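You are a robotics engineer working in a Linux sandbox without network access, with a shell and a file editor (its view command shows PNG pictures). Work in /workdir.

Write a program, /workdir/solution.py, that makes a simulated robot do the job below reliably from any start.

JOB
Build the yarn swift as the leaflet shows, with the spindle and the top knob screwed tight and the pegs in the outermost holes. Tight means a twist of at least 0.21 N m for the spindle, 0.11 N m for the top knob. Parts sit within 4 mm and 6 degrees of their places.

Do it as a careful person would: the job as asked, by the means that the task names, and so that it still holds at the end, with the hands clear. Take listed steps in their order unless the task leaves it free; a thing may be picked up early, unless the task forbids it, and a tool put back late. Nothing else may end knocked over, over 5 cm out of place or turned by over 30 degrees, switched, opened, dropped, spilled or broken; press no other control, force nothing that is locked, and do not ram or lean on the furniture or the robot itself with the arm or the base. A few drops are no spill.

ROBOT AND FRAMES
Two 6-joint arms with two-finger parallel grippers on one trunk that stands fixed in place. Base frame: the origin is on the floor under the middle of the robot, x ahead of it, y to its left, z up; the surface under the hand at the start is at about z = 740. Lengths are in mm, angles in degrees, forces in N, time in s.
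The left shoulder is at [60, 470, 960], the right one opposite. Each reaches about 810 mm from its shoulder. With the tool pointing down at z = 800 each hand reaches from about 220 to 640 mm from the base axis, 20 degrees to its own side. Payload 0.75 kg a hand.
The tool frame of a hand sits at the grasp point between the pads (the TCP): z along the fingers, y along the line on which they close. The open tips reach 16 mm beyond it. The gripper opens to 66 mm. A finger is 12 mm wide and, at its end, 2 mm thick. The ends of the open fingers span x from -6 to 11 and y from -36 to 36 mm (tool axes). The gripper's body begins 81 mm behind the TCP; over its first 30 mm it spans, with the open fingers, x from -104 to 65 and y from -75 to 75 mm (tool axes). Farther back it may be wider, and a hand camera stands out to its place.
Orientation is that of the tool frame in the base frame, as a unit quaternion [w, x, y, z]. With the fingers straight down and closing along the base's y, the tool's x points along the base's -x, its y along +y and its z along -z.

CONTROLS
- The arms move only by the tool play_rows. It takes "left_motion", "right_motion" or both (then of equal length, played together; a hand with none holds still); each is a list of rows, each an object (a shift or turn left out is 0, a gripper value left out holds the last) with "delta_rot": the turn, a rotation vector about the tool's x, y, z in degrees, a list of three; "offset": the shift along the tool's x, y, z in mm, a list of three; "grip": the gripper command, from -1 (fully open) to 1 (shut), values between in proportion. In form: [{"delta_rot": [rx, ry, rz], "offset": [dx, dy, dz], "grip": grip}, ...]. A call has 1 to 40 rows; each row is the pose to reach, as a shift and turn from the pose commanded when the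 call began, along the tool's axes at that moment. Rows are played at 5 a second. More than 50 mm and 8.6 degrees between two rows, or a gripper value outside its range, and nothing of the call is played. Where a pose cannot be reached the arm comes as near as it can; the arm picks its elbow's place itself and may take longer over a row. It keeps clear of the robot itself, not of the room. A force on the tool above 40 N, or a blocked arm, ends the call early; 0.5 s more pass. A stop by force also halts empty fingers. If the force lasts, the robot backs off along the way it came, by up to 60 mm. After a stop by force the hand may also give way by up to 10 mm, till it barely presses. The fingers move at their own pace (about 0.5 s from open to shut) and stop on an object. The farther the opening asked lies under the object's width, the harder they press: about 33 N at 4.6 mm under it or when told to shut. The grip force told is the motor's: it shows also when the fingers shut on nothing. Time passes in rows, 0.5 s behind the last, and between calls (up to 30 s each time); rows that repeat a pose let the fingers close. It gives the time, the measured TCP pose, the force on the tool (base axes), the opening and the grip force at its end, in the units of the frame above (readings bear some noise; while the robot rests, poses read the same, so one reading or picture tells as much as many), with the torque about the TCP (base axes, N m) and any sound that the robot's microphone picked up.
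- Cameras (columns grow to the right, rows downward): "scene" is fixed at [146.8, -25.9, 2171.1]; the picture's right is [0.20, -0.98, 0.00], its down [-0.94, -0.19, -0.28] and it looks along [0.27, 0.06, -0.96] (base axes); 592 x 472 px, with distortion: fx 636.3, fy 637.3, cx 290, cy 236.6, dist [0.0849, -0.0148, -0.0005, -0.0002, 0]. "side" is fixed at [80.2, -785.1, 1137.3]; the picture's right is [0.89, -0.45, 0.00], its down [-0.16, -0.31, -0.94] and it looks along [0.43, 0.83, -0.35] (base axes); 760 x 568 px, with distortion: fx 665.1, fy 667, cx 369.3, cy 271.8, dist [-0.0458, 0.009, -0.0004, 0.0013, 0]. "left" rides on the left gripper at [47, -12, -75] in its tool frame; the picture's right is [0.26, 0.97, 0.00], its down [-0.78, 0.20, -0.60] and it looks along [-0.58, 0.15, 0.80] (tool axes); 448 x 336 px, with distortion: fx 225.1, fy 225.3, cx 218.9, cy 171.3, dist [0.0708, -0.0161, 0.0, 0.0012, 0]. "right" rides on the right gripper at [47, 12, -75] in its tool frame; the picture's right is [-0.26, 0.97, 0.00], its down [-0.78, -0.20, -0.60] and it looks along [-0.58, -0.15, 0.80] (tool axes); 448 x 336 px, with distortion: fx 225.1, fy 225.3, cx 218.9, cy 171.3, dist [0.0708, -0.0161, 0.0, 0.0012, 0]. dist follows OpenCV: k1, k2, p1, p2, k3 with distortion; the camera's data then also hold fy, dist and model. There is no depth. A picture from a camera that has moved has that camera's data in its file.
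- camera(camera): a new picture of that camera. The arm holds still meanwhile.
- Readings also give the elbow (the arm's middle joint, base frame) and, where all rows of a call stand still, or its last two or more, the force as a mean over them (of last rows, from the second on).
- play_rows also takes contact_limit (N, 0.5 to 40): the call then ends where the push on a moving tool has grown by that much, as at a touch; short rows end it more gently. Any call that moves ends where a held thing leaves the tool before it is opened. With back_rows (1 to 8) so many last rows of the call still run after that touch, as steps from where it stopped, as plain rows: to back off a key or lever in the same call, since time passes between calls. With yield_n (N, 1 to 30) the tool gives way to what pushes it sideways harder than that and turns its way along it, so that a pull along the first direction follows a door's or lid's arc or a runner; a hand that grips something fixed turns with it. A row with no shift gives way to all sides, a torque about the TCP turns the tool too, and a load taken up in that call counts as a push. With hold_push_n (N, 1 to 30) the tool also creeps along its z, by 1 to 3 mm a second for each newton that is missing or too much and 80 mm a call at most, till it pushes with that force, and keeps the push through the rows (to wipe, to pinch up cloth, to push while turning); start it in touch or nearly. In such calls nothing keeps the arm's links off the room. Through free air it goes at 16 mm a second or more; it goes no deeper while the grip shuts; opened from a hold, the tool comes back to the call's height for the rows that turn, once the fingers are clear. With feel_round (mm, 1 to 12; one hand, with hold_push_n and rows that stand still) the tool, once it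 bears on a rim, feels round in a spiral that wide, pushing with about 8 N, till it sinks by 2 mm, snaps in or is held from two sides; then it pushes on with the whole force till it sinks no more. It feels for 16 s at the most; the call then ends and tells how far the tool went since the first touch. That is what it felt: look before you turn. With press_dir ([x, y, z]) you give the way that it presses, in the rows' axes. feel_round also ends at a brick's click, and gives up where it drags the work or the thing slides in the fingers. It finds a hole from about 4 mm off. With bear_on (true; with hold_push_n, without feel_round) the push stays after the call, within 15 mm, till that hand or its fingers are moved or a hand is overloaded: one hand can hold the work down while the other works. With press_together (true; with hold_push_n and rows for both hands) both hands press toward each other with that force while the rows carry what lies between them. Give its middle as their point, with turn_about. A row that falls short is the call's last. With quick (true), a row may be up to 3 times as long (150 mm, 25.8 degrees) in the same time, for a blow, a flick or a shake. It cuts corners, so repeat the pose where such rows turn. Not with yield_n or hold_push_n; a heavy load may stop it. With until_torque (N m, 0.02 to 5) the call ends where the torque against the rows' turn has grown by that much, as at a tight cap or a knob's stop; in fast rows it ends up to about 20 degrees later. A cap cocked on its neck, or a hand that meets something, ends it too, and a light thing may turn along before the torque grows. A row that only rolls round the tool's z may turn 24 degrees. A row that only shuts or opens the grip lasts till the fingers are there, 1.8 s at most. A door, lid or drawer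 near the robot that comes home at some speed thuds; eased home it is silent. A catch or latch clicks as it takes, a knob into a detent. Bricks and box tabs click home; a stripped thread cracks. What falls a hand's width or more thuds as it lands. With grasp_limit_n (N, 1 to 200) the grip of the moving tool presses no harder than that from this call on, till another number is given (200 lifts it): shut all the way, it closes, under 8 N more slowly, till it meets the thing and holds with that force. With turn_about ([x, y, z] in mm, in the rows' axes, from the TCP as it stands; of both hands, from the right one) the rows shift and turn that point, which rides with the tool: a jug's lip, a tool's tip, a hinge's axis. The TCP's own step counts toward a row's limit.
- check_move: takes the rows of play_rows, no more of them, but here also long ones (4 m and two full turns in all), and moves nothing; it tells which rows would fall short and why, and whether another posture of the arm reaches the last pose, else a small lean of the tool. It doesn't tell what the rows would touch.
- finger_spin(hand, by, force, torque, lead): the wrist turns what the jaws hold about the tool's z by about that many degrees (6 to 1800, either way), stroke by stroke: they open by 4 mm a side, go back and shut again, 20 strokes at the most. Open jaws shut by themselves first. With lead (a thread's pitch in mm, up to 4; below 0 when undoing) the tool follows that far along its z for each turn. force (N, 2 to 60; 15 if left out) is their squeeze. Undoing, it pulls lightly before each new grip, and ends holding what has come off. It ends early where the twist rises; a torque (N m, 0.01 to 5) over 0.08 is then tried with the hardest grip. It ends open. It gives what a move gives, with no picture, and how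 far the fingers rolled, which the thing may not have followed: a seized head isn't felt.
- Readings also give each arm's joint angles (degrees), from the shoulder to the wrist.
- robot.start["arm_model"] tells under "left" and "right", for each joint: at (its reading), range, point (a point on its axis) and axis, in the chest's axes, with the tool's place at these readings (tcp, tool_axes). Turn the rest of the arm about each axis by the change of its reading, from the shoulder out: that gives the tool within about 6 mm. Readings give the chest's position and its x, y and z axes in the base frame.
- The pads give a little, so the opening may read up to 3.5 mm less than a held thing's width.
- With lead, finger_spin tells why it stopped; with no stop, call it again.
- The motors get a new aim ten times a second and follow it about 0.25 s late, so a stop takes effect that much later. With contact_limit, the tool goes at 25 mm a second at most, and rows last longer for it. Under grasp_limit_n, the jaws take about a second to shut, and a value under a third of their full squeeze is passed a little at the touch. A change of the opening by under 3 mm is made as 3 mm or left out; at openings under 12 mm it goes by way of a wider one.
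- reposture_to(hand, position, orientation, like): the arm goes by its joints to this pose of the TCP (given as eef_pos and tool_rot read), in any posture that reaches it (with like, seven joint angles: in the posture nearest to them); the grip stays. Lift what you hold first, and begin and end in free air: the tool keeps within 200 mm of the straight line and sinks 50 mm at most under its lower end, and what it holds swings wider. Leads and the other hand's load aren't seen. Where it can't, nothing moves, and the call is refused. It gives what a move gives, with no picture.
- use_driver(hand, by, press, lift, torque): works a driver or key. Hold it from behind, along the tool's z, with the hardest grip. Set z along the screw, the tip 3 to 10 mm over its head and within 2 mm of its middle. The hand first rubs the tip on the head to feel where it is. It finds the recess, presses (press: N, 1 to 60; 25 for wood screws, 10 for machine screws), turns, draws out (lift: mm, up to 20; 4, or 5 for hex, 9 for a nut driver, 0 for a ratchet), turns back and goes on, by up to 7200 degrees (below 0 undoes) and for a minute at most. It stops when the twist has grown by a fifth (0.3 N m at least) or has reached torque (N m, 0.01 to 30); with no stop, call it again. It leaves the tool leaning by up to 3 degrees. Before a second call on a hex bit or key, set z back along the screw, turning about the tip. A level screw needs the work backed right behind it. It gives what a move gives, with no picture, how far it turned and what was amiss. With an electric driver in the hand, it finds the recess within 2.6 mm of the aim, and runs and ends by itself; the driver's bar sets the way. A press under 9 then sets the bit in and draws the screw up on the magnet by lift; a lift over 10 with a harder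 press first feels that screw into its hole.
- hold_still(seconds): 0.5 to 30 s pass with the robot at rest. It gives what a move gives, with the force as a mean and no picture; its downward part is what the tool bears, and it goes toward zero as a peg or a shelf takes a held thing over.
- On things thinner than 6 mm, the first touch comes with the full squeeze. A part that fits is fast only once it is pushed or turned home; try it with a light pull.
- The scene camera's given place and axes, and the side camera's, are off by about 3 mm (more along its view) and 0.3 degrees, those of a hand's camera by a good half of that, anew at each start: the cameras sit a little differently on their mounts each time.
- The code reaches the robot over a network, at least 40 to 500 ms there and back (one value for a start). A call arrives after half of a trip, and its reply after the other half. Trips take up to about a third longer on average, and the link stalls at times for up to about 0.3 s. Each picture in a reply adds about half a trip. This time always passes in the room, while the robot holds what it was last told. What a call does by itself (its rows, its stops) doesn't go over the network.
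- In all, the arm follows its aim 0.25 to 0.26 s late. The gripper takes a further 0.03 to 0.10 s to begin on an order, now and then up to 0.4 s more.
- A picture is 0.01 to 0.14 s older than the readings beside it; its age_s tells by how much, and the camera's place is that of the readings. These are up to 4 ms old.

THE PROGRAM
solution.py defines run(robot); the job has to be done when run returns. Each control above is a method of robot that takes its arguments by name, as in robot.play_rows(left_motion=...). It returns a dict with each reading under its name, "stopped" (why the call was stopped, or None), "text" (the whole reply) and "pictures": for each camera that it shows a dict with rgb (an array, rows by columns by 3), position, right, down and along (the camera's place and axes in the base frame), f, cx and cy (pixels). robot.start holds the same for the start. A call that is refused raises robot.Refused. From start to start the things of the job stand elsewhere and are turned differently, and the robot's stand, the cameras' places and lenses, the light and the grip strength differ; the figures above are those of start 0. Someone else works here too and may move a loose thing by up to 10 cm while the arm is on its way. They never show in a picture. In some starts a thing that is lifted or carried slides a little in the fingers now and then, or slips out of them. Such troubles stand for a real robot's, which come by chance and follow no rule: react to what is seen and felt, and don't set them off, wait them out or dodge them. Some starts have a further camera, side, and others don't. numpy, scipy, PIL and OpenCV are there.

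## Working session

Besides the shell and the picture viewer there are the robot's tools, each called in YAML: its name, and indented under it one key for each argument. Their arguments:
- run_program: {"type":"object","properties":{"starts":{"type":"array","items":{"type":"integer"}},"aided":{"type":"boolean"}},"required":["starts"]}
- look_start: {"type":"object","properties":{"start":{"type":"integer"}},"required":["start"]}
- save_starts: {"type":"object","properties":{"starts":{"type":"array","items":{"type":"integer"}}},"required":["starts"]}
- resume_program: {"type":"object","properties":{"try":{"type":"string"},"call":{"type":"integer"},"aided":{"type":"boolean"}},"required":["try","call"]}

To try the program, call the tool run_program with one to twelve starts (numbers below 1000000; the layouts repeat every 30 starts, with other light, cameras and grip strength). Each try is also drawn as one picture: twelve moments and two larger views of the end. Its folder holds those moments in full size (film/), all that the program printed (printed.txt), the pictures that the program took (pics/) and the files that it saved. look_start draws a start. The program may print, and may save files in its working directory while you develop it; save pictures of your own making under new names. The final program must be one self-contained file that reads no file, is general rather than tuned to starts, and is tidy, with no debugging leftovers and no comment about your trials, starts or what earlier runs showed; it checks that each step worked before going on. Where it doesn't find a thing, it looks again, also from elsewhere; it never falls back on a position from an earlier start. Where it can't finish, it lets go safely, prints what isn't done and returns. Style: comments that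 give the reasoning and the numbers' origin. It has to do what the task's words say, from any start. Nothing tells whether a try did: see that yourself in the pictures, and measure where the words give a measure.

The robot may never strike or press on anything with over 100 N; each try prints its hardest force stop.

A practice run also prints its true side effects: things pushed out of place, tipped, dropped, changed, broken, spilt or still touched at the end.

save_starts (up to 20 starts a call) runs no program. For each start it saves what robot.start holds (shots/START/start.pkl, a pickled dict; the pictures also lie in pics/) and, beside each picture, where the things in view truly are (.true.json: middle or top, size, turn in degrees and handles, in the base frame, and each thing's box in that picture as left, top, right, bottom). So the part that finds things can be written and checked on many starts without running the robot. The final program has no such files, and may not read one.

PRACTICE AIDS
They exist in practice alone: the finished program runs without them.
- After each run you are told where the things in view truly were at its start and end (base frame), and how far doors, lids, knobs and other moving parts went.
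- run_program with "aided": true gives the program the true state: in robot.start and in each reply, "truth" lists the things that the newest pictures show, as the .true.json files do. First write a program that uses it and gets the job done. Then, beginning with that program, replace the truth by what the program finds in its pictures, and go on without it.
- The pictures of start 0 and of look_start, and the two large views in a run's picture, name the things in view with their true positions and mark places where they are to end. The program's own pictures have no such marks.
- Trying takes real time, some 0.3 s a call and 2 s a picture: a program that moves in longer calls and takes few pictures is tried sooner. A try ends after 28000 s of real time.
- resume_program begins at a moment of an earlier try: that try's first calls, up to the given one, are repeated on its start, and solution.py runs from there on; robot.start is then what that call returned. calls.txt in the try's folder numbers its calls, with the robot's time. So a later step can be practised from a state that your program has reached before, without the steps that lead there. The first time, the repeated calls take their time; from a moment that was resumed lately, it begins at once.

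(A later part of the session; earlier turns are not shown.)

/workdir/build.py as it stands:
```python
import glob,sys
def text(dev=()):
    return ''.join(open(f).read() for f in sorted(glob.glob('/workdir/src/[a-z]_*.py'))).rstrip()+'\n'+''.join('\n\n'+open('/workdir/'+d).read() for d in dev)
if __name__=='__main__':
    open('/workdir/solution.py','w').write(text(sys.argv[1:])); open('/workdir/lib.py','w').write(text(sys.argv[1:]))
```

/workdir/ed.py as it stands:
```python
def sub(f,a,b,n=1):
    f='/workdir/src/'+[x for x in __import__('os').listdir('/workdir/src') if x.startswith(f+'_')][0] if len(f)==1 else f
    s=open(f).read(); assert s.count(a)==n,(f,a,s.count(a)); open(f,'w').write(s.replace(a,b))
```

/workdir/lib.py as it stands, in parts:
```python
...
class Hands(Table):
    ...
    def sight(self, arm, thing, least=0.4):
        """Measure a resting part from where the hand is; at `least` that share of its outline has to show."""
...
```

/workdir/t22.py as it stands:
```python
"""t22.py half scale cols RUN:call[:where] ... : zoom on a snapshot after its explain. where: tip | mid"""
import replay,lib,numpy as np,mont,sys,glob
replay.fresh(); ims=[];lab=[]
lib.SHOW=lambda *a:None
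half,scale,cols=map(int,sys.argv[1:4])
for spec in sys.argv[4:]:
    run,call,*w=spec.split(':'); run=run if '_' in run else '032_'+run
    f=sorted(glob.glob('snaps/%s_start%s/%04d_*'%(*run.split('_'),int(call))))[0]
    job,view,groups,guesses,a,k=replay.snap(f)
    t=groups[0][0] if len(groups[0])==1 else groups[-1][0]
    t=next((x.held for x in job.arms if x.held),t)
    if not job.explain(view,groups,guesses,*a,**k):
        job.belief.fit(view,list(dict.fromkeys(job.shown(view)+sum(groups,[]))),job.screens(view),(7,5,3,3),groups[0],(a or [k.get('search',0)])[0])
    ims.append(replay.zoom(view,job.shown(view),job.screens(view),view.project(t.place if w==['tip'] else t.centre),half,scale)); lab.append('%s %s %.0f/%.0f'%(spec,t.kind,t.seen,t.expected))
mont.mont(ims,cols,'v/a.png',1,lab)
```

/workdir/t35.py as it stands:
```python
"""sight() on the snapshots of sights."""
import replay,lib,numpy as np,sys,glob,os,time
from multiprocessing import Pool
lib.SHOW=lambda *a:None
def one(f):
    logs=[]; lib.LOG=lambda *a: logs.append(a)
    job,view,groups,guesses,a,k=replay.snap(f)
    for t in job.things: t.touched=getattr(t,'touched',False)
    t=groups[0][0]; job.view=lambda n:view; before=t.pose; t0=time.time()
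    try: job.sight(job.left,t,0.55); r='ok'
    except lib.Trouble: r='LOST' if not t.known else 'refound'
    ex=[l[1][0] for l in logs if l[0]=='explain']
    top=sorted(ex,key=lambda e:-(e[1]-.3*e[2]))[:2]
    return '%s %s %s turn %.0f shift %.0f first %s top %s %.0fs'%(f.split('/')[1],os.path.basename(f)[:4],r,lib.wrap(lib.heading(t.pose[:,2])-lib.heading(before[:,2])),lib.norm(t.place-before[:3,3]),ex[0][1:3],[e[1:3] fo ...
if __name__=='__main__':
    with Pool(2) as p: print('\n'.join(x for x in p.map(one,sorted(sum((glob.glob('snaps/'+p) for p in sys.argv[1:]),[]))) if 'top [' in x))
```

```bash
cd /workdir && cat src/i_fits.py src/j_job.py | head -c 29500
```

```text
# ---------------------------------------------------------------- fitting and screwing

# The fingers that hold the light arm by its middle meet the dark one when it has 8 mm to go. A peg is
# loose in its hole, and a push at the arm's end would tip the swift: it too is let go before its seat.
LAST_DROP = {"light arm": 9, "peg": 3}
PEG_DEPTH = 16
# A held peg's tip is least well seen across the line on which the jaws close: its tries differ that way.
PEG_OFFSETS = (0, 0, 2, -2, 0, 4, -4, 1, -1)
STROKE = 150                           # the wrist's turn to either side; its range is 175


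class Caught(Trouble):
    """A part has come down on a rim beside its way in."""


class Fitter(Hands):
    """Putting parts into and onto one another."""

    def jolt(self, slide=1.5, root=None):
        """The swift, or another carrier, has been touched: it may have slid, and the arms may have turned."""
        (root or self.base).doubt([slide, slide, 0, 0, 0, 2])
        for bar in (self.dark, self.part["light arm"]):
            if bar.seated:                 # the notches leave each arm 2.7 degrees of play on the other
                bar.doubt([0.3, 0.3, 0, 0.15, 0.15, 2])

    def watch(self, arm, thing):
        """Measure a part that sits on the swift, and the swift."""
        cross = self.upper_cross()
        self.jolt()
        if not self.explain(self.view(arm.side), [cross, [thing]], self.turned(cross[0], 42, 7), 8):
            raise Trouble("the %s is not seen on the swift" % thing.kind)

    def align(self, arm, carrier):
        """Measure the held part and what it is to go on; a touch may have turned that, or slid it unseen along itself."""
        group, root = self.upper_cross() if carrier.root is self.base else [carrier], carrier.root
        slid = [{root: pose(mm * group[0].pose[:3, 0]) @ root.state} for mm in (8, -8, 16, -16) if len(group) == 1]
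        self.check_load(arm, group, guesses=self.turned(group[0], 12, 4) + slid)

    def lower(self, arm, goal, height, step, free=False):
        """Move the held part to a height over its goal; returns how far from the goal it has come to rest."""
        self.glide(arm, self.carry(arm, goal, height), step, free=free)
        LOG("lower", height, self.miss(arm, goal))
        return self.miss(arm, goal)

    def hover(self, arm, carrier, seat, entry):
        """Bring the held part to 2 mm over its first touch, and anew while friction leaves it 0.8 mm or more aside."""
        self.travel(arm, self.carry(arm, carrier.pose @ seat, entry + 28))
        self.align(arm, carrier)
        for again in range(5):
            miss = self.lower(arm, carrier.pose @ seat, entry + 12, 8, True)
            if not again:
                self.align(arm, carrier)
            # Only ever downward: a joint that reverses stands still within its friction for several mm.
            for over in (7, 4, 2):
                miss = self.lower(arm, carrier.pose @ seat, min(entry + over, miss[2] - 1), 2, True)
            if norm(miss[:2]) < 0.8:
                break
        return miss[2]

    def feel(self, arm, carrier, seat, inside):
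        """Feel round for the way on, which drags the carrier along; returns the held part's height over its seat."""
        entered = self.miss(arm, carrier.pose @ seat)[2] < inside
        self.play(arm, [arm.command] * 3, hold_push_n=8, feel_round=4, press_dir=(-arm.pose[2, :3]).tolist())
        arm.resync()
        self.jolt(4, carrier.root)
        miss = self.miss(arm, carrier.pose @ seat)
        LOG("felt", miss)
        if miss[2] < inside and not entered:
            # The hand also sinks where the part has pivoted in the jaws instead of going in.
            view, saved = self.view(arm.side), self.belief.save()
            arm.held.loosen(3 * self.slips(arm)[2], BITE)
            entered = self.explain(view, [[arm.held]]) and self.miss(arm, carrier.pose @ seat)[2] < inside
            self.belief.restore(saved)
        if not entered:
            raise Caught("the %s does not find its way in" % arm.held.kind)
        carrier.root.state = pose(miss * [1, 1, 0]) @ carrier.root.state
        return miss[2]

    def insert(self, arm, carrier, seat, entry, insist):
        """Lower the held part onto its seat, which it first touches from `entry` mm above.

        It may catch at that touch, and is then felt in only if the caller insists; or at the rod's shoulder,
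        10 mm farther down. Each stage asks for 7 mm more, which presses a part that has caught with some 3 N.
        """
        thing, height = arm.held, self.hover(arm, carrier, seat, entry)
        end, inside = LAST_DROP.get(thing.kind, 0), entry - min(3, entry / 2)
        if thing.kind == "peg" and carrier.root is self.base:
            # A push on an arm's end would tip the swift, so a peg goes in freely or is lifted again.
            caught = any(self.lower(arm, carrier.pose @ seat, stage, 2)[2] > most for stage, most in ((entry - 7, inside), (0, 6)))
            self.jolt()
            if caught or self.peg_depth(arm, carrier, seat) < PEG_DEPTH / 2:
                raise Caught("the peg has caught on the rim of its hole")
            return
        for stage in sorted({max(end - 3, entry - 7), max(end - 3, entry - 17), end - 3}, reverse=True):
            for feels_left in (2, 1, 0):
                if height > stage + 1.5:
                    height = self.lower(arm, carrier.pose @ seat, stage, 2 if stage > entry - 20 else 5)[2]
                if height < max(stage + 4, end + min(3, entry / 2)):
                    break
                if not feels_left or not (insist or height < inside):
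                    self.jolt(1.5, carrier.root)
                    raise Caught("the %s does not go into its place" % thing.kind)
                height = self.feel(arm, carrier, seat, inside)

    def peg_depth(self, arm, bar, seat):
        """How deep the held peg is in its hole. One that has missed presses the arm's end down, by 4 degrees."""
        view, saved = self.view(arm.side), self.belief.save()
        bar.doubt([0, 0, 0, 2, 2, 0])
        dipped = {bar: bar.state @ pose(axes=rot([0, 4 * np.sign(seat[0, 3]), 0]))}
        seen = self.explain(view, [self.upper_cross()], [dipped], enough=1)
        depth = PEG_DEPTH - self.miss(arm, bar.pose @ seat)[2]
        LOG("peg depth", seen, depth)
        self.belief.restore(saved)
        return depth if seen else 0

    def draw_off(self, arm):
        """Lift the held part straight up till it is clear of the swift or the peg block."""
        rise = TABLE_Z + ROD_TOP + 15 - Bodies(arm.held.items()).low[:, 2].min()
        if rise > 5 and (arm.held.kind == "peg" or norm((arm.held.place - self.base.place)[:2]) < 230):
            self.withdraw(arm, raised(arm.pose, rise))

    def place(self, arm, carrier, seat, entry):
        """Put the held part on its seat, in several tries if need be, and let go of it."""
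        thing, reviewed = arm.held, False
        offsets = PEG_OFFSETS if thing.kind == "peg" else (0,) * 4
        for tries, offset in enumerate(offsets, 1):
            aside = pose(offset * carrier.pose[:3, :3].T @ unit(np.cross(UP, arm.pose[:3, 1])))
            try:
                self.insert(arm, carrier, aside @ seat, entry, tries > 2)
                break
            except Trouble as trouble:
                LOG("RETRY", trouble)
                caught = isinstance(trouble, Caught)
                if tries == len(offsets) or not self.between_jaws(arm) or (reviewed and not caught):
                    raise
                self.draw_off(arm)
                if not caught:                 # the carrier may have been moved farther than the hand camera follows
                    self.review()
                    reviewed = True
                    if not carrier.known or (carrier is self.base and not carrier.seated):
                        raise
        if thing.kind == "knob":               # it only perches on the rod till its thread has taken
            self.stroke(arm, 3)
        self.press(arm, 0)
        thing.seat = seat
        self.release(arm, carrier, carrier.pose @ seat, PEG_PLAY)

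    def mount(self, goal, carrier, entry):
        """Fetch a part, put it on its seat and see that it sits there."""
        thing, before = goal.thing, carrier.pose
        arm, turned = self.fetch(goal)
        self.place(arm, carrier, inverse(before) @ raised(turned, -LAST_DROP.get(thing.kind, 0)), entry)
        if not self.sits(arm, thing):
            raise Trouble("the %s does not sit in its place" % thing.kind)

    def put_back(self, arm):
        """A peg, which could roll off the table, goes into a free hole of its block if it can."""
        block = self.part["peg block"]
        for hole in self.free_holes() if arm.held.kind == "peg" else ():
            hole = self.turned_to_suit(arm, hole, arm.held.state)
            if hole is not None:
                with contextlib.suppress(Trouble):
                    return self.place(arm, block, inverse(block.pose) @ hole, 22)
        return super().put_back(arm)

    def sits(self, arm, thing):
        """Look at a part that was let go on its seat: it sits if it is within the job's 4 mm and 6 degrees."""
        thing.forget([0.5, 0.5, 3, 1.5, 1.5, 2 if thing.kind in BARS else 0])
        self.watch(arm, thing)
        off = inverse(thing.seat) @ thing.state
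        LOG("seated", thing.kind, off[:3, 3], rotvec(off[:3, :3]))
        # A screw may be farther down its thread; till it is tight, the spindle leans by up to 7 degrees.
        shift = np.r_[off[:2, 3], max(0, off[2, 3])]
        thing.seated = norm(shift) < 4 and tilt(off) < (9 if thing.kind in ("spindle", "knob") else 6)
        return thing.seated

    def recheck(self, thing):
        """Whether a part that was let go on the swift sits there after all, as seen from up to three places."""
        arm = min(self.arms, key=lambda a: norm((thing.place - a.shoulder)[:2]))
        self.park(self.other(arm))
        top = np.r_[thing.place[:2], max(TABLE_Z + ROD_TOP, Bodies(thing.items()).high[:, 2].max())]
        for turn in (0, 70, -70):
            aims = (backed(tool_pose(top, heading(top - arm.shoulder) + turn, lean), 45) for lean in (0, 15, 30))
            with contextlib.suppress(Trouble, StopIteration):
                self.travel(arm, next(aim for aim in aims if arm.reach(aim) is not None), FULL_OPENING)
                return self.sits(arm, thing)
        self.lose(thing)
        raise Trouble("the %s is not on the swift" % thing.kind)

    def swing(self, angle):
        """Turn the swift's arms, holding the upper one beside the spindle."""
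        bar = self.upper_cross()[-1]
        stance, options = Stance(self, bar, bar.pose, most_lean=30), []
        steps = np.linspace(0, angle, int(abs(angle) / 4) + 2)
        for (key, cost), T in itertools.product(stance.bounds.items(), stance.copies):
            arm, grip = key[0], stance.grip(key)
            path = [arm.reach(backed(T @ spin(a) @ grip.tool, back), 2)
                    for a in np.linspace(0, angle, 10) for back in (0, 45)]
            level = abs(grip.tool[2, 1]) < 0.01
            if level and all(q is not None for q in path) and np.abs(np.diff(path, axis=0)).max() < 60:
                options.append((cost + stance.strain(arm, T @ grip.tool, grip.opening), arm, T, grip))
        cost, arm, turned, grip = min(options, key=first, default=(np.inf,) * 4)
        if cost == np.inf:
            raise Trouble("no hand can turn the swift's arms")
        self.reach_for(arm, bar, turned, grip)
        self.shut_on(arm, bar, grip)
        start, tool = bar.pose, inverse(bar.pose) @ arm.pose
        path = [arm.reach(start @ spin(a) @ tool) for a in steps[1:]]
        path = list(itertools.takewhile(lambda q: q is not None, path))
        reply = self.follow(arm, path or [arm.joints], free=False)
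        self.dark.state = self.dark.state @ spin(heading((inverse(start) @ arm.pose @ inverse(tool))[:, 0]))
        self.expect_free(reply)
        self.set_jaws(arm, grip.opening)
        self.withdraw(arm, backed(arm.pose, 45))
        self.watch(arm, bar)

    def over_axis(self, arm, thing, height, wrist):
        """Joint readings with the wrist's axis on an upright part's, `height` above its grip."""
        place = apply(thing.pose, [0, 0, BITES[thing.kind][0][1]]) + UP * (height + TIP_Z - 8)
        q = arm.reach(tool_pose(place, heading(place - arm.shoulder)))
        if q is None:
            raise Trouble("the %s hand does not reach over the %s" % (arm.side, thing.kind))
        return np.r_[q[:5], wrist]

    def twist(self, arm, reply):
        """The clockwise torque on what the hand holds: the reading less the wrist's friction, as read in a free roll."""
        return -np.dot(reply[arm.side + "_torque"], arm.pose[:3, 2]) - 0.09

    def stroke(self, arm, push):
        """Bear down and roll the wrist clockwise to its end; true if the thread stops it sooner or grows stiff."""
        q = arm.pressing(arm.joints, push)
        self.press(arm, push)
        angles = np.linspace(q[5], arm.sense * STROKE, int(abs(arm.sense * STROKE - q[5]) / 8) + 2)[1:]
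        reply = self.follow(arm, [np.r_[q[:5], a] for a in angles], free=False, until_torque=0.12)
        LOG("rolled", arm.joints[5], self.twist(arm, reply), reply[arm.side + "_contact_force"])
        if reply["stopped"] and "torque" not in reply["stopped"]:
            self.expect_free(reply)
        return bool(reply["stopped"]) or self.twist(arm, reply) > 0.12

    def tighten(self, arm, torque, push):
        """Turn on in steps of 1.5 degrees (0.05 N m on a seated thread); true once the thread bears a torque.

        The readings scatter by 0.04 N m: two in a row must be well over it or, where the jaws begin to
        slip, most of the last six just over it.
        """
        q, readings = arm.pressing(arm.joints, push), []
        while abs(q[5]) < JOINT_HIGH[5] and len(readings) < 24:
            q[5] += arm.sense * 1.5
            reply = self.follow(arm, [q] * 5, free=False)
            self.expect_free(reply)
            readings.append(self.twist(arm, reply))
            LOG("tighten", readings[-1], arm.joints[5], q[5], arm.opening, reply[arm.side + "_contact_force"])
            if len(readings) > 1 and min(readings[-2:]) > torque + 0.07:
                return True
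        return len(readings) > 5 and np.median(readings[-6:]) > torque + 0.02

    def follow_screw(self, arm, thing):
        """Measure how far down its thread a part is. It counts as seated only while it is seen."""
        thing.doubt([0, 0, 1.5, 0.5, 0.5, 0])
        thing.seated = False
        self.watch(arm, thing)
        thing.seated = True

    def screw(self, thing, seat, torque, push):
        """Run a part down its thread to a height over the base and tighten it, a stroke of the wrist at a time.

        The hand bears down as it turns, so that the table's friction holds the swift against the twist.
        """
        arm = min(self.arms, key=lambda a: norm((thing.place - a.shoulder)[:2]))
        start, opening = -arm.sense * STROKE, BITES[thing.kind][0][2] + 11
        self.park(self.other(arm))
        # The spindle's rod stands 76 mm above its grip.
        self.travel(arm, arm.truth(self.over_axis(arm, thing, 100 if thing.kind == "spindle" else 45, start))[0], opening)
        for height in (30,) + (0,) * 16:
            self.follow_screw(arm, thing)
            aim = arm.truth(self.over_axis(arm, thing, height, start))[0]
            LOG("stroke", thing.state[2, 3], tilt(thing.state), aim[:3, 3] - arm.place, self.base.place, heading(self.base.pose[:, 0]))
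            if apart(aim, arm.pose)[0] > 1.5:
                self.glide(arm, aim, 8, None if height else 1.2)
            if height:
                continue
            self.shut_on(arm, thing, Grip(None, BITES[thing.kind][0][2], opening, 0, False))
            snug = self.stroke(arm, push / 2)
            tight = snug and self.tighten(arm, torque, push)
            self.press(arm, 0)
            self.set_jaws(arm, opening)
            if tight:
                self.follow_screw(arm, thing)
                LOG("tight at", thing.state[2, 3])
                if thing.state[2, 3] > seat + 2:
                    raise Trouble("the %s binds before its seat" % thing.kind)
                thing.tight = True
                return self.withdraw(arm, raised(arm.pose, 100 if thing.kind == "spindle" else 45))
            self.expect_free(self.follow(arm, arm.rows([arm.joints, self.over_axis(arm, thing, 0, start)], 1.0)))
        raise Trouble("the %s does not come tight" % thing.kind)


# ---------------------------------------------------------------- the job

# For each part: what it goes on, the height of its seat there, and how far above that it first touches.
# The spindle and the knob come to rest on the start of their threads.
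SEATS = {"foot bar": ("base bar", 0, 12), "spindle": ("base bar", 11.5, 12), "spacer": ("base bar", 46, 65),
         "dark arm": ("base bar", 74, 37), "light arm": ("dark arm", 0, 28), "knob": ("base bar", 107.7, 3.3)}
WASHER_SEATS = (("base bar", 66, 45), ("base bar", 92, 19))
# For each thread: the height at which it is home, the twist that the job asks for (N m) and the push that
# keeps the swift from turning along (N).
THREADS = {"spindle": (5.3, 0.21, 14), "knob": (101, 0.11, 9)}
# The floor that the cross needs, with 12 mm to spare, and room for the hand round the spindle.
BASE_FLOOR = [box((-137, 137), (-34, 34), (0, 60), TABLE, False)]
SITE_FLOOR = BASE_FLOOR + [box((-34, 34), (-137, 137), (0, 60), TABLE, False), cylinder(170, 0, 60, TABLE, 0, False)]
SWEEP = [cylinder(404, 70, 96, TABLE, 0, False), cylinder(384, 70, 200, TABLE, 0, False)]    # of the arms and pegs


class Job(Fitter):
    """The leaflet's steps, and what is done when one goes wrong."""
    surveyed = sorted_out = False

    def site_cost(self, place, fixed):
        """How well the hands reach a swift at a place, and how freely its arms turn there."""
        spare = [np.minimum(q - JOINT_LOW, JOINT_HIGH - q)[:5].min() if q is not None else 0 for arm in self.arms
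                 for q in [arm.solve(tool_pose(place + UP * z, heading(place - arm.shoulder))) for z in (40, 170)]]
        spare = np.reshape(spare, (2, 2)).min(1).max()
        if spare < 8:
            return np.inf
        room = Bodies([(solid, pose(place)) for solid in SWEEP]).gap(fixed, 40)
        # A hand reaches 570 mm from its shoulder pointing down, and farther the more it leans.
        lean = min(max(norm((self.part["peg block"].place - arm.shoulder)[:2]),
                       norm((place - arm.shoulder)[:2]) - PEG_HOLES[-1], 570) - 570 for arm in self.arms)
        return max(0, 1 - spare / 25) + 3 * (1 - room / 40) ** 2 + (lean / 50) ** 2 if room > 8 else np.inf

    def choose_site(self):
        """The pose of the base bar at which the swift is best reached and the fewest parts are in its way."""
        loose = self.loose()
        fixed = self.standing(loose)
        places = np.array([(x, y, TABLE_Z) for x in np.arange(self.low[0], self.high[0], 10)
                           for y in np.arange(self.low[1], self.high[1], 10)])
        bodies = Bodies(fixed)
        cost = np.array([self.site_cost(place, bodies) for place in places])
        places, cost = places[cost < np.inf], cost[cost < np.inf]
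        floor, floors = Floor(self, fixed), {t: Floor(self, t.items(), 300) for t in loose if t is not self.base}
        best = (np.inf, None)
        for yaw in range(0, 180 if len(places) else 0, 10):
            outlines = [footprint([(solid, spin(yaw))]) for solid in SITE_FLOOR]
            whole = np.vstack(outlines + [outlines[-1] * share for share in (0.3, 0.65)])
            room = floor.room(places, whole)
            total = cost + np.where(room > 5, np.maximum(0, 1 - room / 30), np.inf)
            for thing, own in floors.items():
                room = own.room(places, outlines[0] if thing.kind == "foot bar" else whole)
                # Moving a part aside costs more the larger it is; a tight fit costs a little.
                total += (0.8 + thing.reach / 100) * np.where(room < 12, 1, 0.3 * np.maximum(0, 1 - room / 40))
            best = min(best, (total.min(), pose(places[total.argmin()]) @ spin(yaw)), key=first)
        if best[0] == np.inf:
            raise Trouble("there is no room for the swift")
        LOG("site", best[0], best[1][:3, 3], heading(best[1][:, 0]))
        return best[1]

    def hemmed_in(self, thing, site):
        """Whether the finished swift, however its arms are turned, would keep the hands from a part."""
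        column = [(cylinder(32, 0, 126, TABLE, 0, False), site)]
        for turn in range(0, 90, 15) if thing in (self.washers[1], self.part["knob"]) else (None,):
            arms = [item for kind, k in (("dark arm", 0), ("light arm", 90)) if turn is not None
                    for item in self.part[kind].items(raised(site, 74) @ spin(turn + k))]
            if Stance(self, thing, thing.pose, besides=column + arms).ease() < 2:
                return False
        return True

    def clear(self, site, floor, but):
        """Move aside the parts that lie on some of the site's floor, or that the swift would hem in."""
        self.reserved = [(solid, site) for solid in SITE_FLOOR]
        needed, sweep = Bodies([(solid, site) for solid in floor]), [(SWEEP[0], site)]
        for thing in self.loose():
            in_the_way = Bodies(thing.items()).gap(needed, 7) < 7
            if thing is not but and (in_the_way or (thing.reach < 30 and self.hemmed_in(thing, site))):
                start, goal = self.resting_stance(thing), self.goal(thing, raised(site, 130), 0)
                late = thing in (self.washers[1], self.part["knob"])
                stance = (late and self.relay(start, goal, 4 + start.ease(), sweep) or self.relay(start, goal)
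                          or self.relay(start, start))
                if stance:
                    self.shift(start, stance)
                elif in_the_way:
                    raise Trouble("there is no room to put the %s aside" % thing.kind)

    def goal(self, thing, at, entry):
        # The knob is given its first turn as it is held, so the hand has to stand straight over it.
        drop = LAST_DROP.get(thing.kind, 0)
        return Stance(self, thing, raised(at, drop), entry + 28 - drop, True, 1 if thing.kind == "knob" else MOST_LEAN)

    def lay_base(self):
        site = self.choose_site()
        self.washers.sort(key=lambda washer: norm(washer.place - site[:3, 3]))     # the nearer one is used first
        self.clear(site, BASE_FLOOR, self.base)
        self.reserved = []
        self.set_down(*self.fetch(Stance(self, self.base, site)))
        self.base.seated = True

    def seats(self, thing):
        """The seats that a part may take: what each is on, its pose there and the height of the first touch."""
        if thing.kind == "peg":
            holes = [(bar, pose([side * PEG_HOLES[-1], 0, 18 - PEG_DEPTH]), PEG_DEPTH)
                     for bar in self.upper_cross() for side in (-1, 1)]
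            return [hole for hole in holes if all(norm(peg.place - (hole[0].pose @ hole[1])[:3, 3]) > 20
                                                  for peg in self.pegs if peg.seated)]
        carrier, height, entry = SEATS.get(thing.kind) or WASHER_SEATS[self.washers.index(thing)]
        turns = range(0, 180, 15) if thing is self.dark else (90 * (thing.kind in BARS),)
        return [(self.part[carrier], raised(spin(turn), height), entry) for turn in turns]

    def best_seat(self, thing, limit):
        """The cost of the seat to which a part is most easily brought, its stance, carrier and entry."""
        start, best = self.resting_stance(thing), (limit, None, None, None)
        # A part that lies under one of the swift's arms can't be lifted.
        overhead = Bodies([item for bar in self.upper_cross() if bar is not thing for item in bar.items()])
        room = Bodies(thing.items(raised(thing.pose, 74))).gap(overhead, 25) if self.dark.seated and not thing.parent else 25
        for carrier, seat, entry in self.seats(thing) if room > 8 else []:
            goal = self.goal(thing, carrier.pose @ seat, entry)
            # Right over the base bar, the dark arm shows badly.
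            price = 1 - room / 25 + (thing is self.dark and abs(seat[0, 0]) > 0.9)
            best = min(best, (price + start.effort(goal, best[0] - price), goal, carrier, entry), key=first)
        return best

    def present(self, thing):
        """Turn the swift's arms if that makes a part easier to take up or to put in."""
        state, options = self.dark.state, []
        for angle in sorted(range(-135, 136, 15), key=abs):
            price, least = bool(angle) + abs(angle) / 300, min(options, key=first, default=(np.inf,))[0]
            if price < least:
                self.dark.state = state @ spin(angle)
                options.append((price + self.best_seat(thing, least - price)[0], angle))
        self.dark.state = state
        cost, angle = min(options, key=first)
        LOG("present", thing.kind, cost, angle, options[0][0])
        if angle:
            self.swing(angle)

    def put_on(self, thing):
        if thing.root is self.base and self.recheck(thing):
            return
        if thing.kind == "foot bar":
            self.clear(self.base.pose, SITE_FLOOR, thing)
        self.reserved = [(solid, self.base.pose) for solid in SITE_FLOOR]
        if self.dark.seated:
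            self.present(thing)
        self.free_bar(thing)
        _, goal, carrier, entry = self.best_seat(thing, np.inf)
        if not goal:
            raise Trouble("no hand can take the %s to its place" % thing.kind)
        self.mount(goal, carrier, entry)

    def to_do(self):
        """The leaflet's steps that are not yet done, in its order: each part, and whether it only needs screwing."""
        part = self.part
        order = [self.base, part["foot bar"], part["spindle"], part["spacer"], self.washers[0],
                 self.dark, part["light arm"], self.washers[1], part["knob"], *self.pegs]
        return [(t, t.seated) for t in order if not t.seated or (t.kind in THREADS and not t.tight)]

    def advance(self):
        """Look the table over and do the first step that is not done."""
        for arm in self.arms:
            if arm.held:
                self.let_go(arm)
        if not self.surveyed:
            self.survey()
            self.surveyed = True
        self.review()
        for thing in self.things:
            if not thing.known and not thing.parent and thing.kind != "spindle block":
                self.seek(thing)
        if not self.sorted_out:
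            self.tell_apart()
            self.sorted_out = True
        for thing in self.loose() if not self.dark.seated else ():     # later the swift's arms are in the way
            self.free_bar(thing)
        for thing, screwing in self.to_do()[:1]:
            SAVE(self, "%s_%d" % (thing.kind.replace(" ", "") + "_screw" * screwing, _DEV["calls"]))  # DEV
            if screwing:
                self.screw(thing, *THREADS[thing.kind])
            elif thing is self.base:
                self.lay_base()
            else:
                self.put_on(thing)

    def let_go(self, arm):
        """Whatever the hand was at: put back what it holds, open it and draw it clear."""
        thing = arm.held
        if thing and not self.between_jaws(arm):
            # It may have fallen back to where it came from; if not, the next look will tell.
            arm.held, (parent, state) = None, arm.origin
            if parent is self.part["peg block"]:
                thing.attach(parent, parent.pose @ state, PEG_PLAY)
            else:
                self.lose(thing)
        if arm.held:
            self.draw_off(arm)
            self.put_back(arm)
        elif not arm.parked:
            self.press(arm, 0)
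            self.set_jaws(arm, min(FULL_OPENING, max(arm.opening + 8, 30)))
            if arm.place[2] < TABLE_Z + 220:
                self.withdraw(arm, backed(arm.pose, 50 if lean(arm.pose) > 10 else 90))

    def recover(self):
        for arm in self.arms:
            for _ in range(3):
                try:
                    self.let_go(arm)
                    break
                except Trouble as trouble:
                    LOG("RECOVER", trouble)
                    if not arm.held:
                        break

    def work(self):
        """Do the steps; one that goes wrong is begun again after a new look. Returns what stopped the work."""
        failures = collections.Counter()
        while self.to_do():
            step = self.to_do()[0]
            try:
                self.advance()
            except Trouble as trouble:
                LOG("TROUBLE", step[0].kind, trouble)
                self.recover()
                failures[step] += 1
                if failures[step] == 10:
                    return trouble
        return None


def run(robot):
    job = Job(robot)
    trouble = job.work()
    for arm in job.arms:
        with contextlib.suppress(Trouble):
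            job.park(arm)
    if trouble:
        steps = ["%s the %s" % ("tighten" if screwing else "fit", thing.kind) for thing, screwing in job.to_do()]
        print("Stopped because %s. Not done: %s." % (trouble, ", ".join(steps)))
    else:
        prin
```

```bash
cd /workdir && export OMP_NUM_THREADS=1 OPENBLAS_NUM_THREADS=1 && python3 t22.py 70 3 3 033_52:96 033_52:98 033_52:124 033_56:104 033_32:181 032_9:110 && cp src/b_vision.py /tmp/b_new.py && cp src_ctx8/b_vision.py src/ && python3 build.py dev_log.py && python3 t35.py '033_start52/*sight_spindle*.pkl'; cp /tmp/b_new.py src/b_vision.py; python3 build.py dev_log.py
```

```text
033_start52 0096 ok turn -100 shift 42 first (38, 73) top [(34, 58), (34, 58)] 3s
033_start52 0098 ok turn -101 shift 47 first (47, 94) top [(47, 94), (39, 69)] 3s
033_start52 0110 LOST turn 93 shift 39 first (15, 59) top [(34, 75), (32, 70)] 2s
033_start52 0117 LOST turn 96 shift 45 first (13, 60) top [(34, 67), (32, 66)] 2s
033_start52 0124 LOST turn 93 shift 41 first (15, 58) top [(34, 74), (34, 75)] 2s
033_start52 0131 LOST turn 92 shift 37 first (19, 62) top [(35, 75), (33, 69)] 2s
033_start52 0138 LOST turn 93 shift 42 first (13, 58) top [(35, 75), (33, 73)] 2s
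033_start52 0145 LOST turn 92 shift 39 first (15, 58) top [(35, 68), (33, 65)] 2s
033_start52 0152 LOST turn 93 shift 42 first (19, 59) top [(32, 71), (31, 68)] 2s
033_start52 0159 LOST turn 92 shift 37 first (15, 60) top [(34, 74), (33, 74)] 2s
033_start52 0166 LOST turn 91 shift 38 first (13, 60) top [(35, 79), (31, 72)] 2s
```

View /workdir/v/a.png

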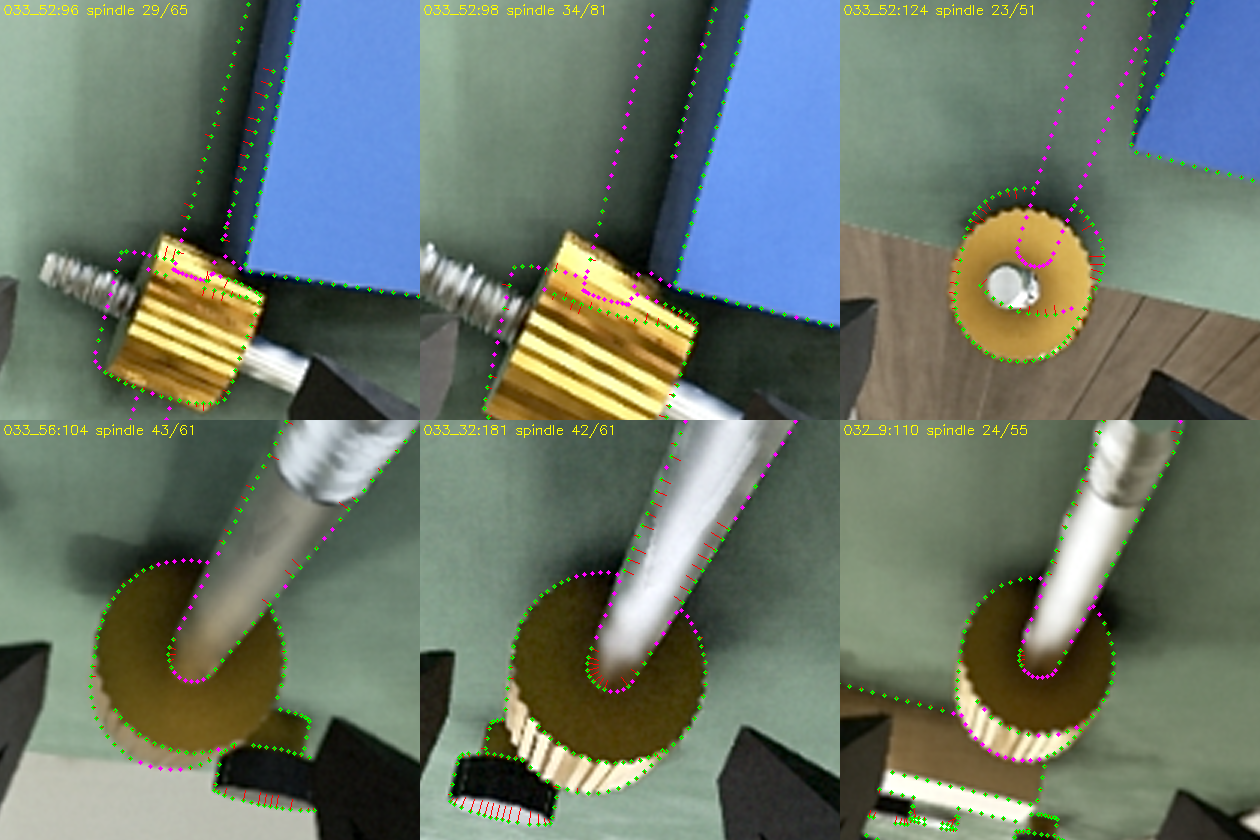

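```bash
cd /workdir && export OMP_NUM_THREADS=1 OPENBLAS_NUM_THREADS=1 && time python3 t23.py '033*/*sight*.pkl' '032*/*sight*.pkl'
```

```text
sight  base bar  n 52 med 0.94  low: 0.00@43:28B 0.02@41:27B 0.49@43:35B 
sight  dark arm  n 71 med 0.92  low:  
sight  foot bar  n 44 med 1.00  low:  
sight  knob      n 35 med 0.93  low: 0.00@40:28 
sight  light arm n112 med 0.94  low: 0.03@32:491B 0.03@32:473B 0.03@32:507B 0.05@32:524 0.05@32:458 
sight  peg       n 70 med 1.00  low: 0.06@5:591 0.08@9:626 0.12@9:630 0.30@5:596 0.34@9:658 
sight  spacer    n 32 med 0.84  low: 0.39@30:245 0.48@41:235 
sight  spindle   n 59 med 0.76  low: 0.05@0:107 0.39@52:110 0.40@52:138 0.41@52:124 0.41@52:117 
sight  washer    n 84 med 0.87  low:  
failed 0:107 5:591 5:596 9:626 9:630 9:637 9:644 9:651 9:658 30:245 32:458 32:473 32:491 32:507 32:524 40:28 41:27 43:28 43:35 52:110
real	0m41.214s
user	1m19.783s
sys	0m0.680s
```

```bash
cd /workdir && python3 - <<'E'
from ed import sub
sub('h','self.sight(arm, thing, 0.55)           #','self.sight(arm, thing, 0.6)            #')
E
python3 build.py dev_log.py && python3 -c "import solution"
```

```text
(no output)
```

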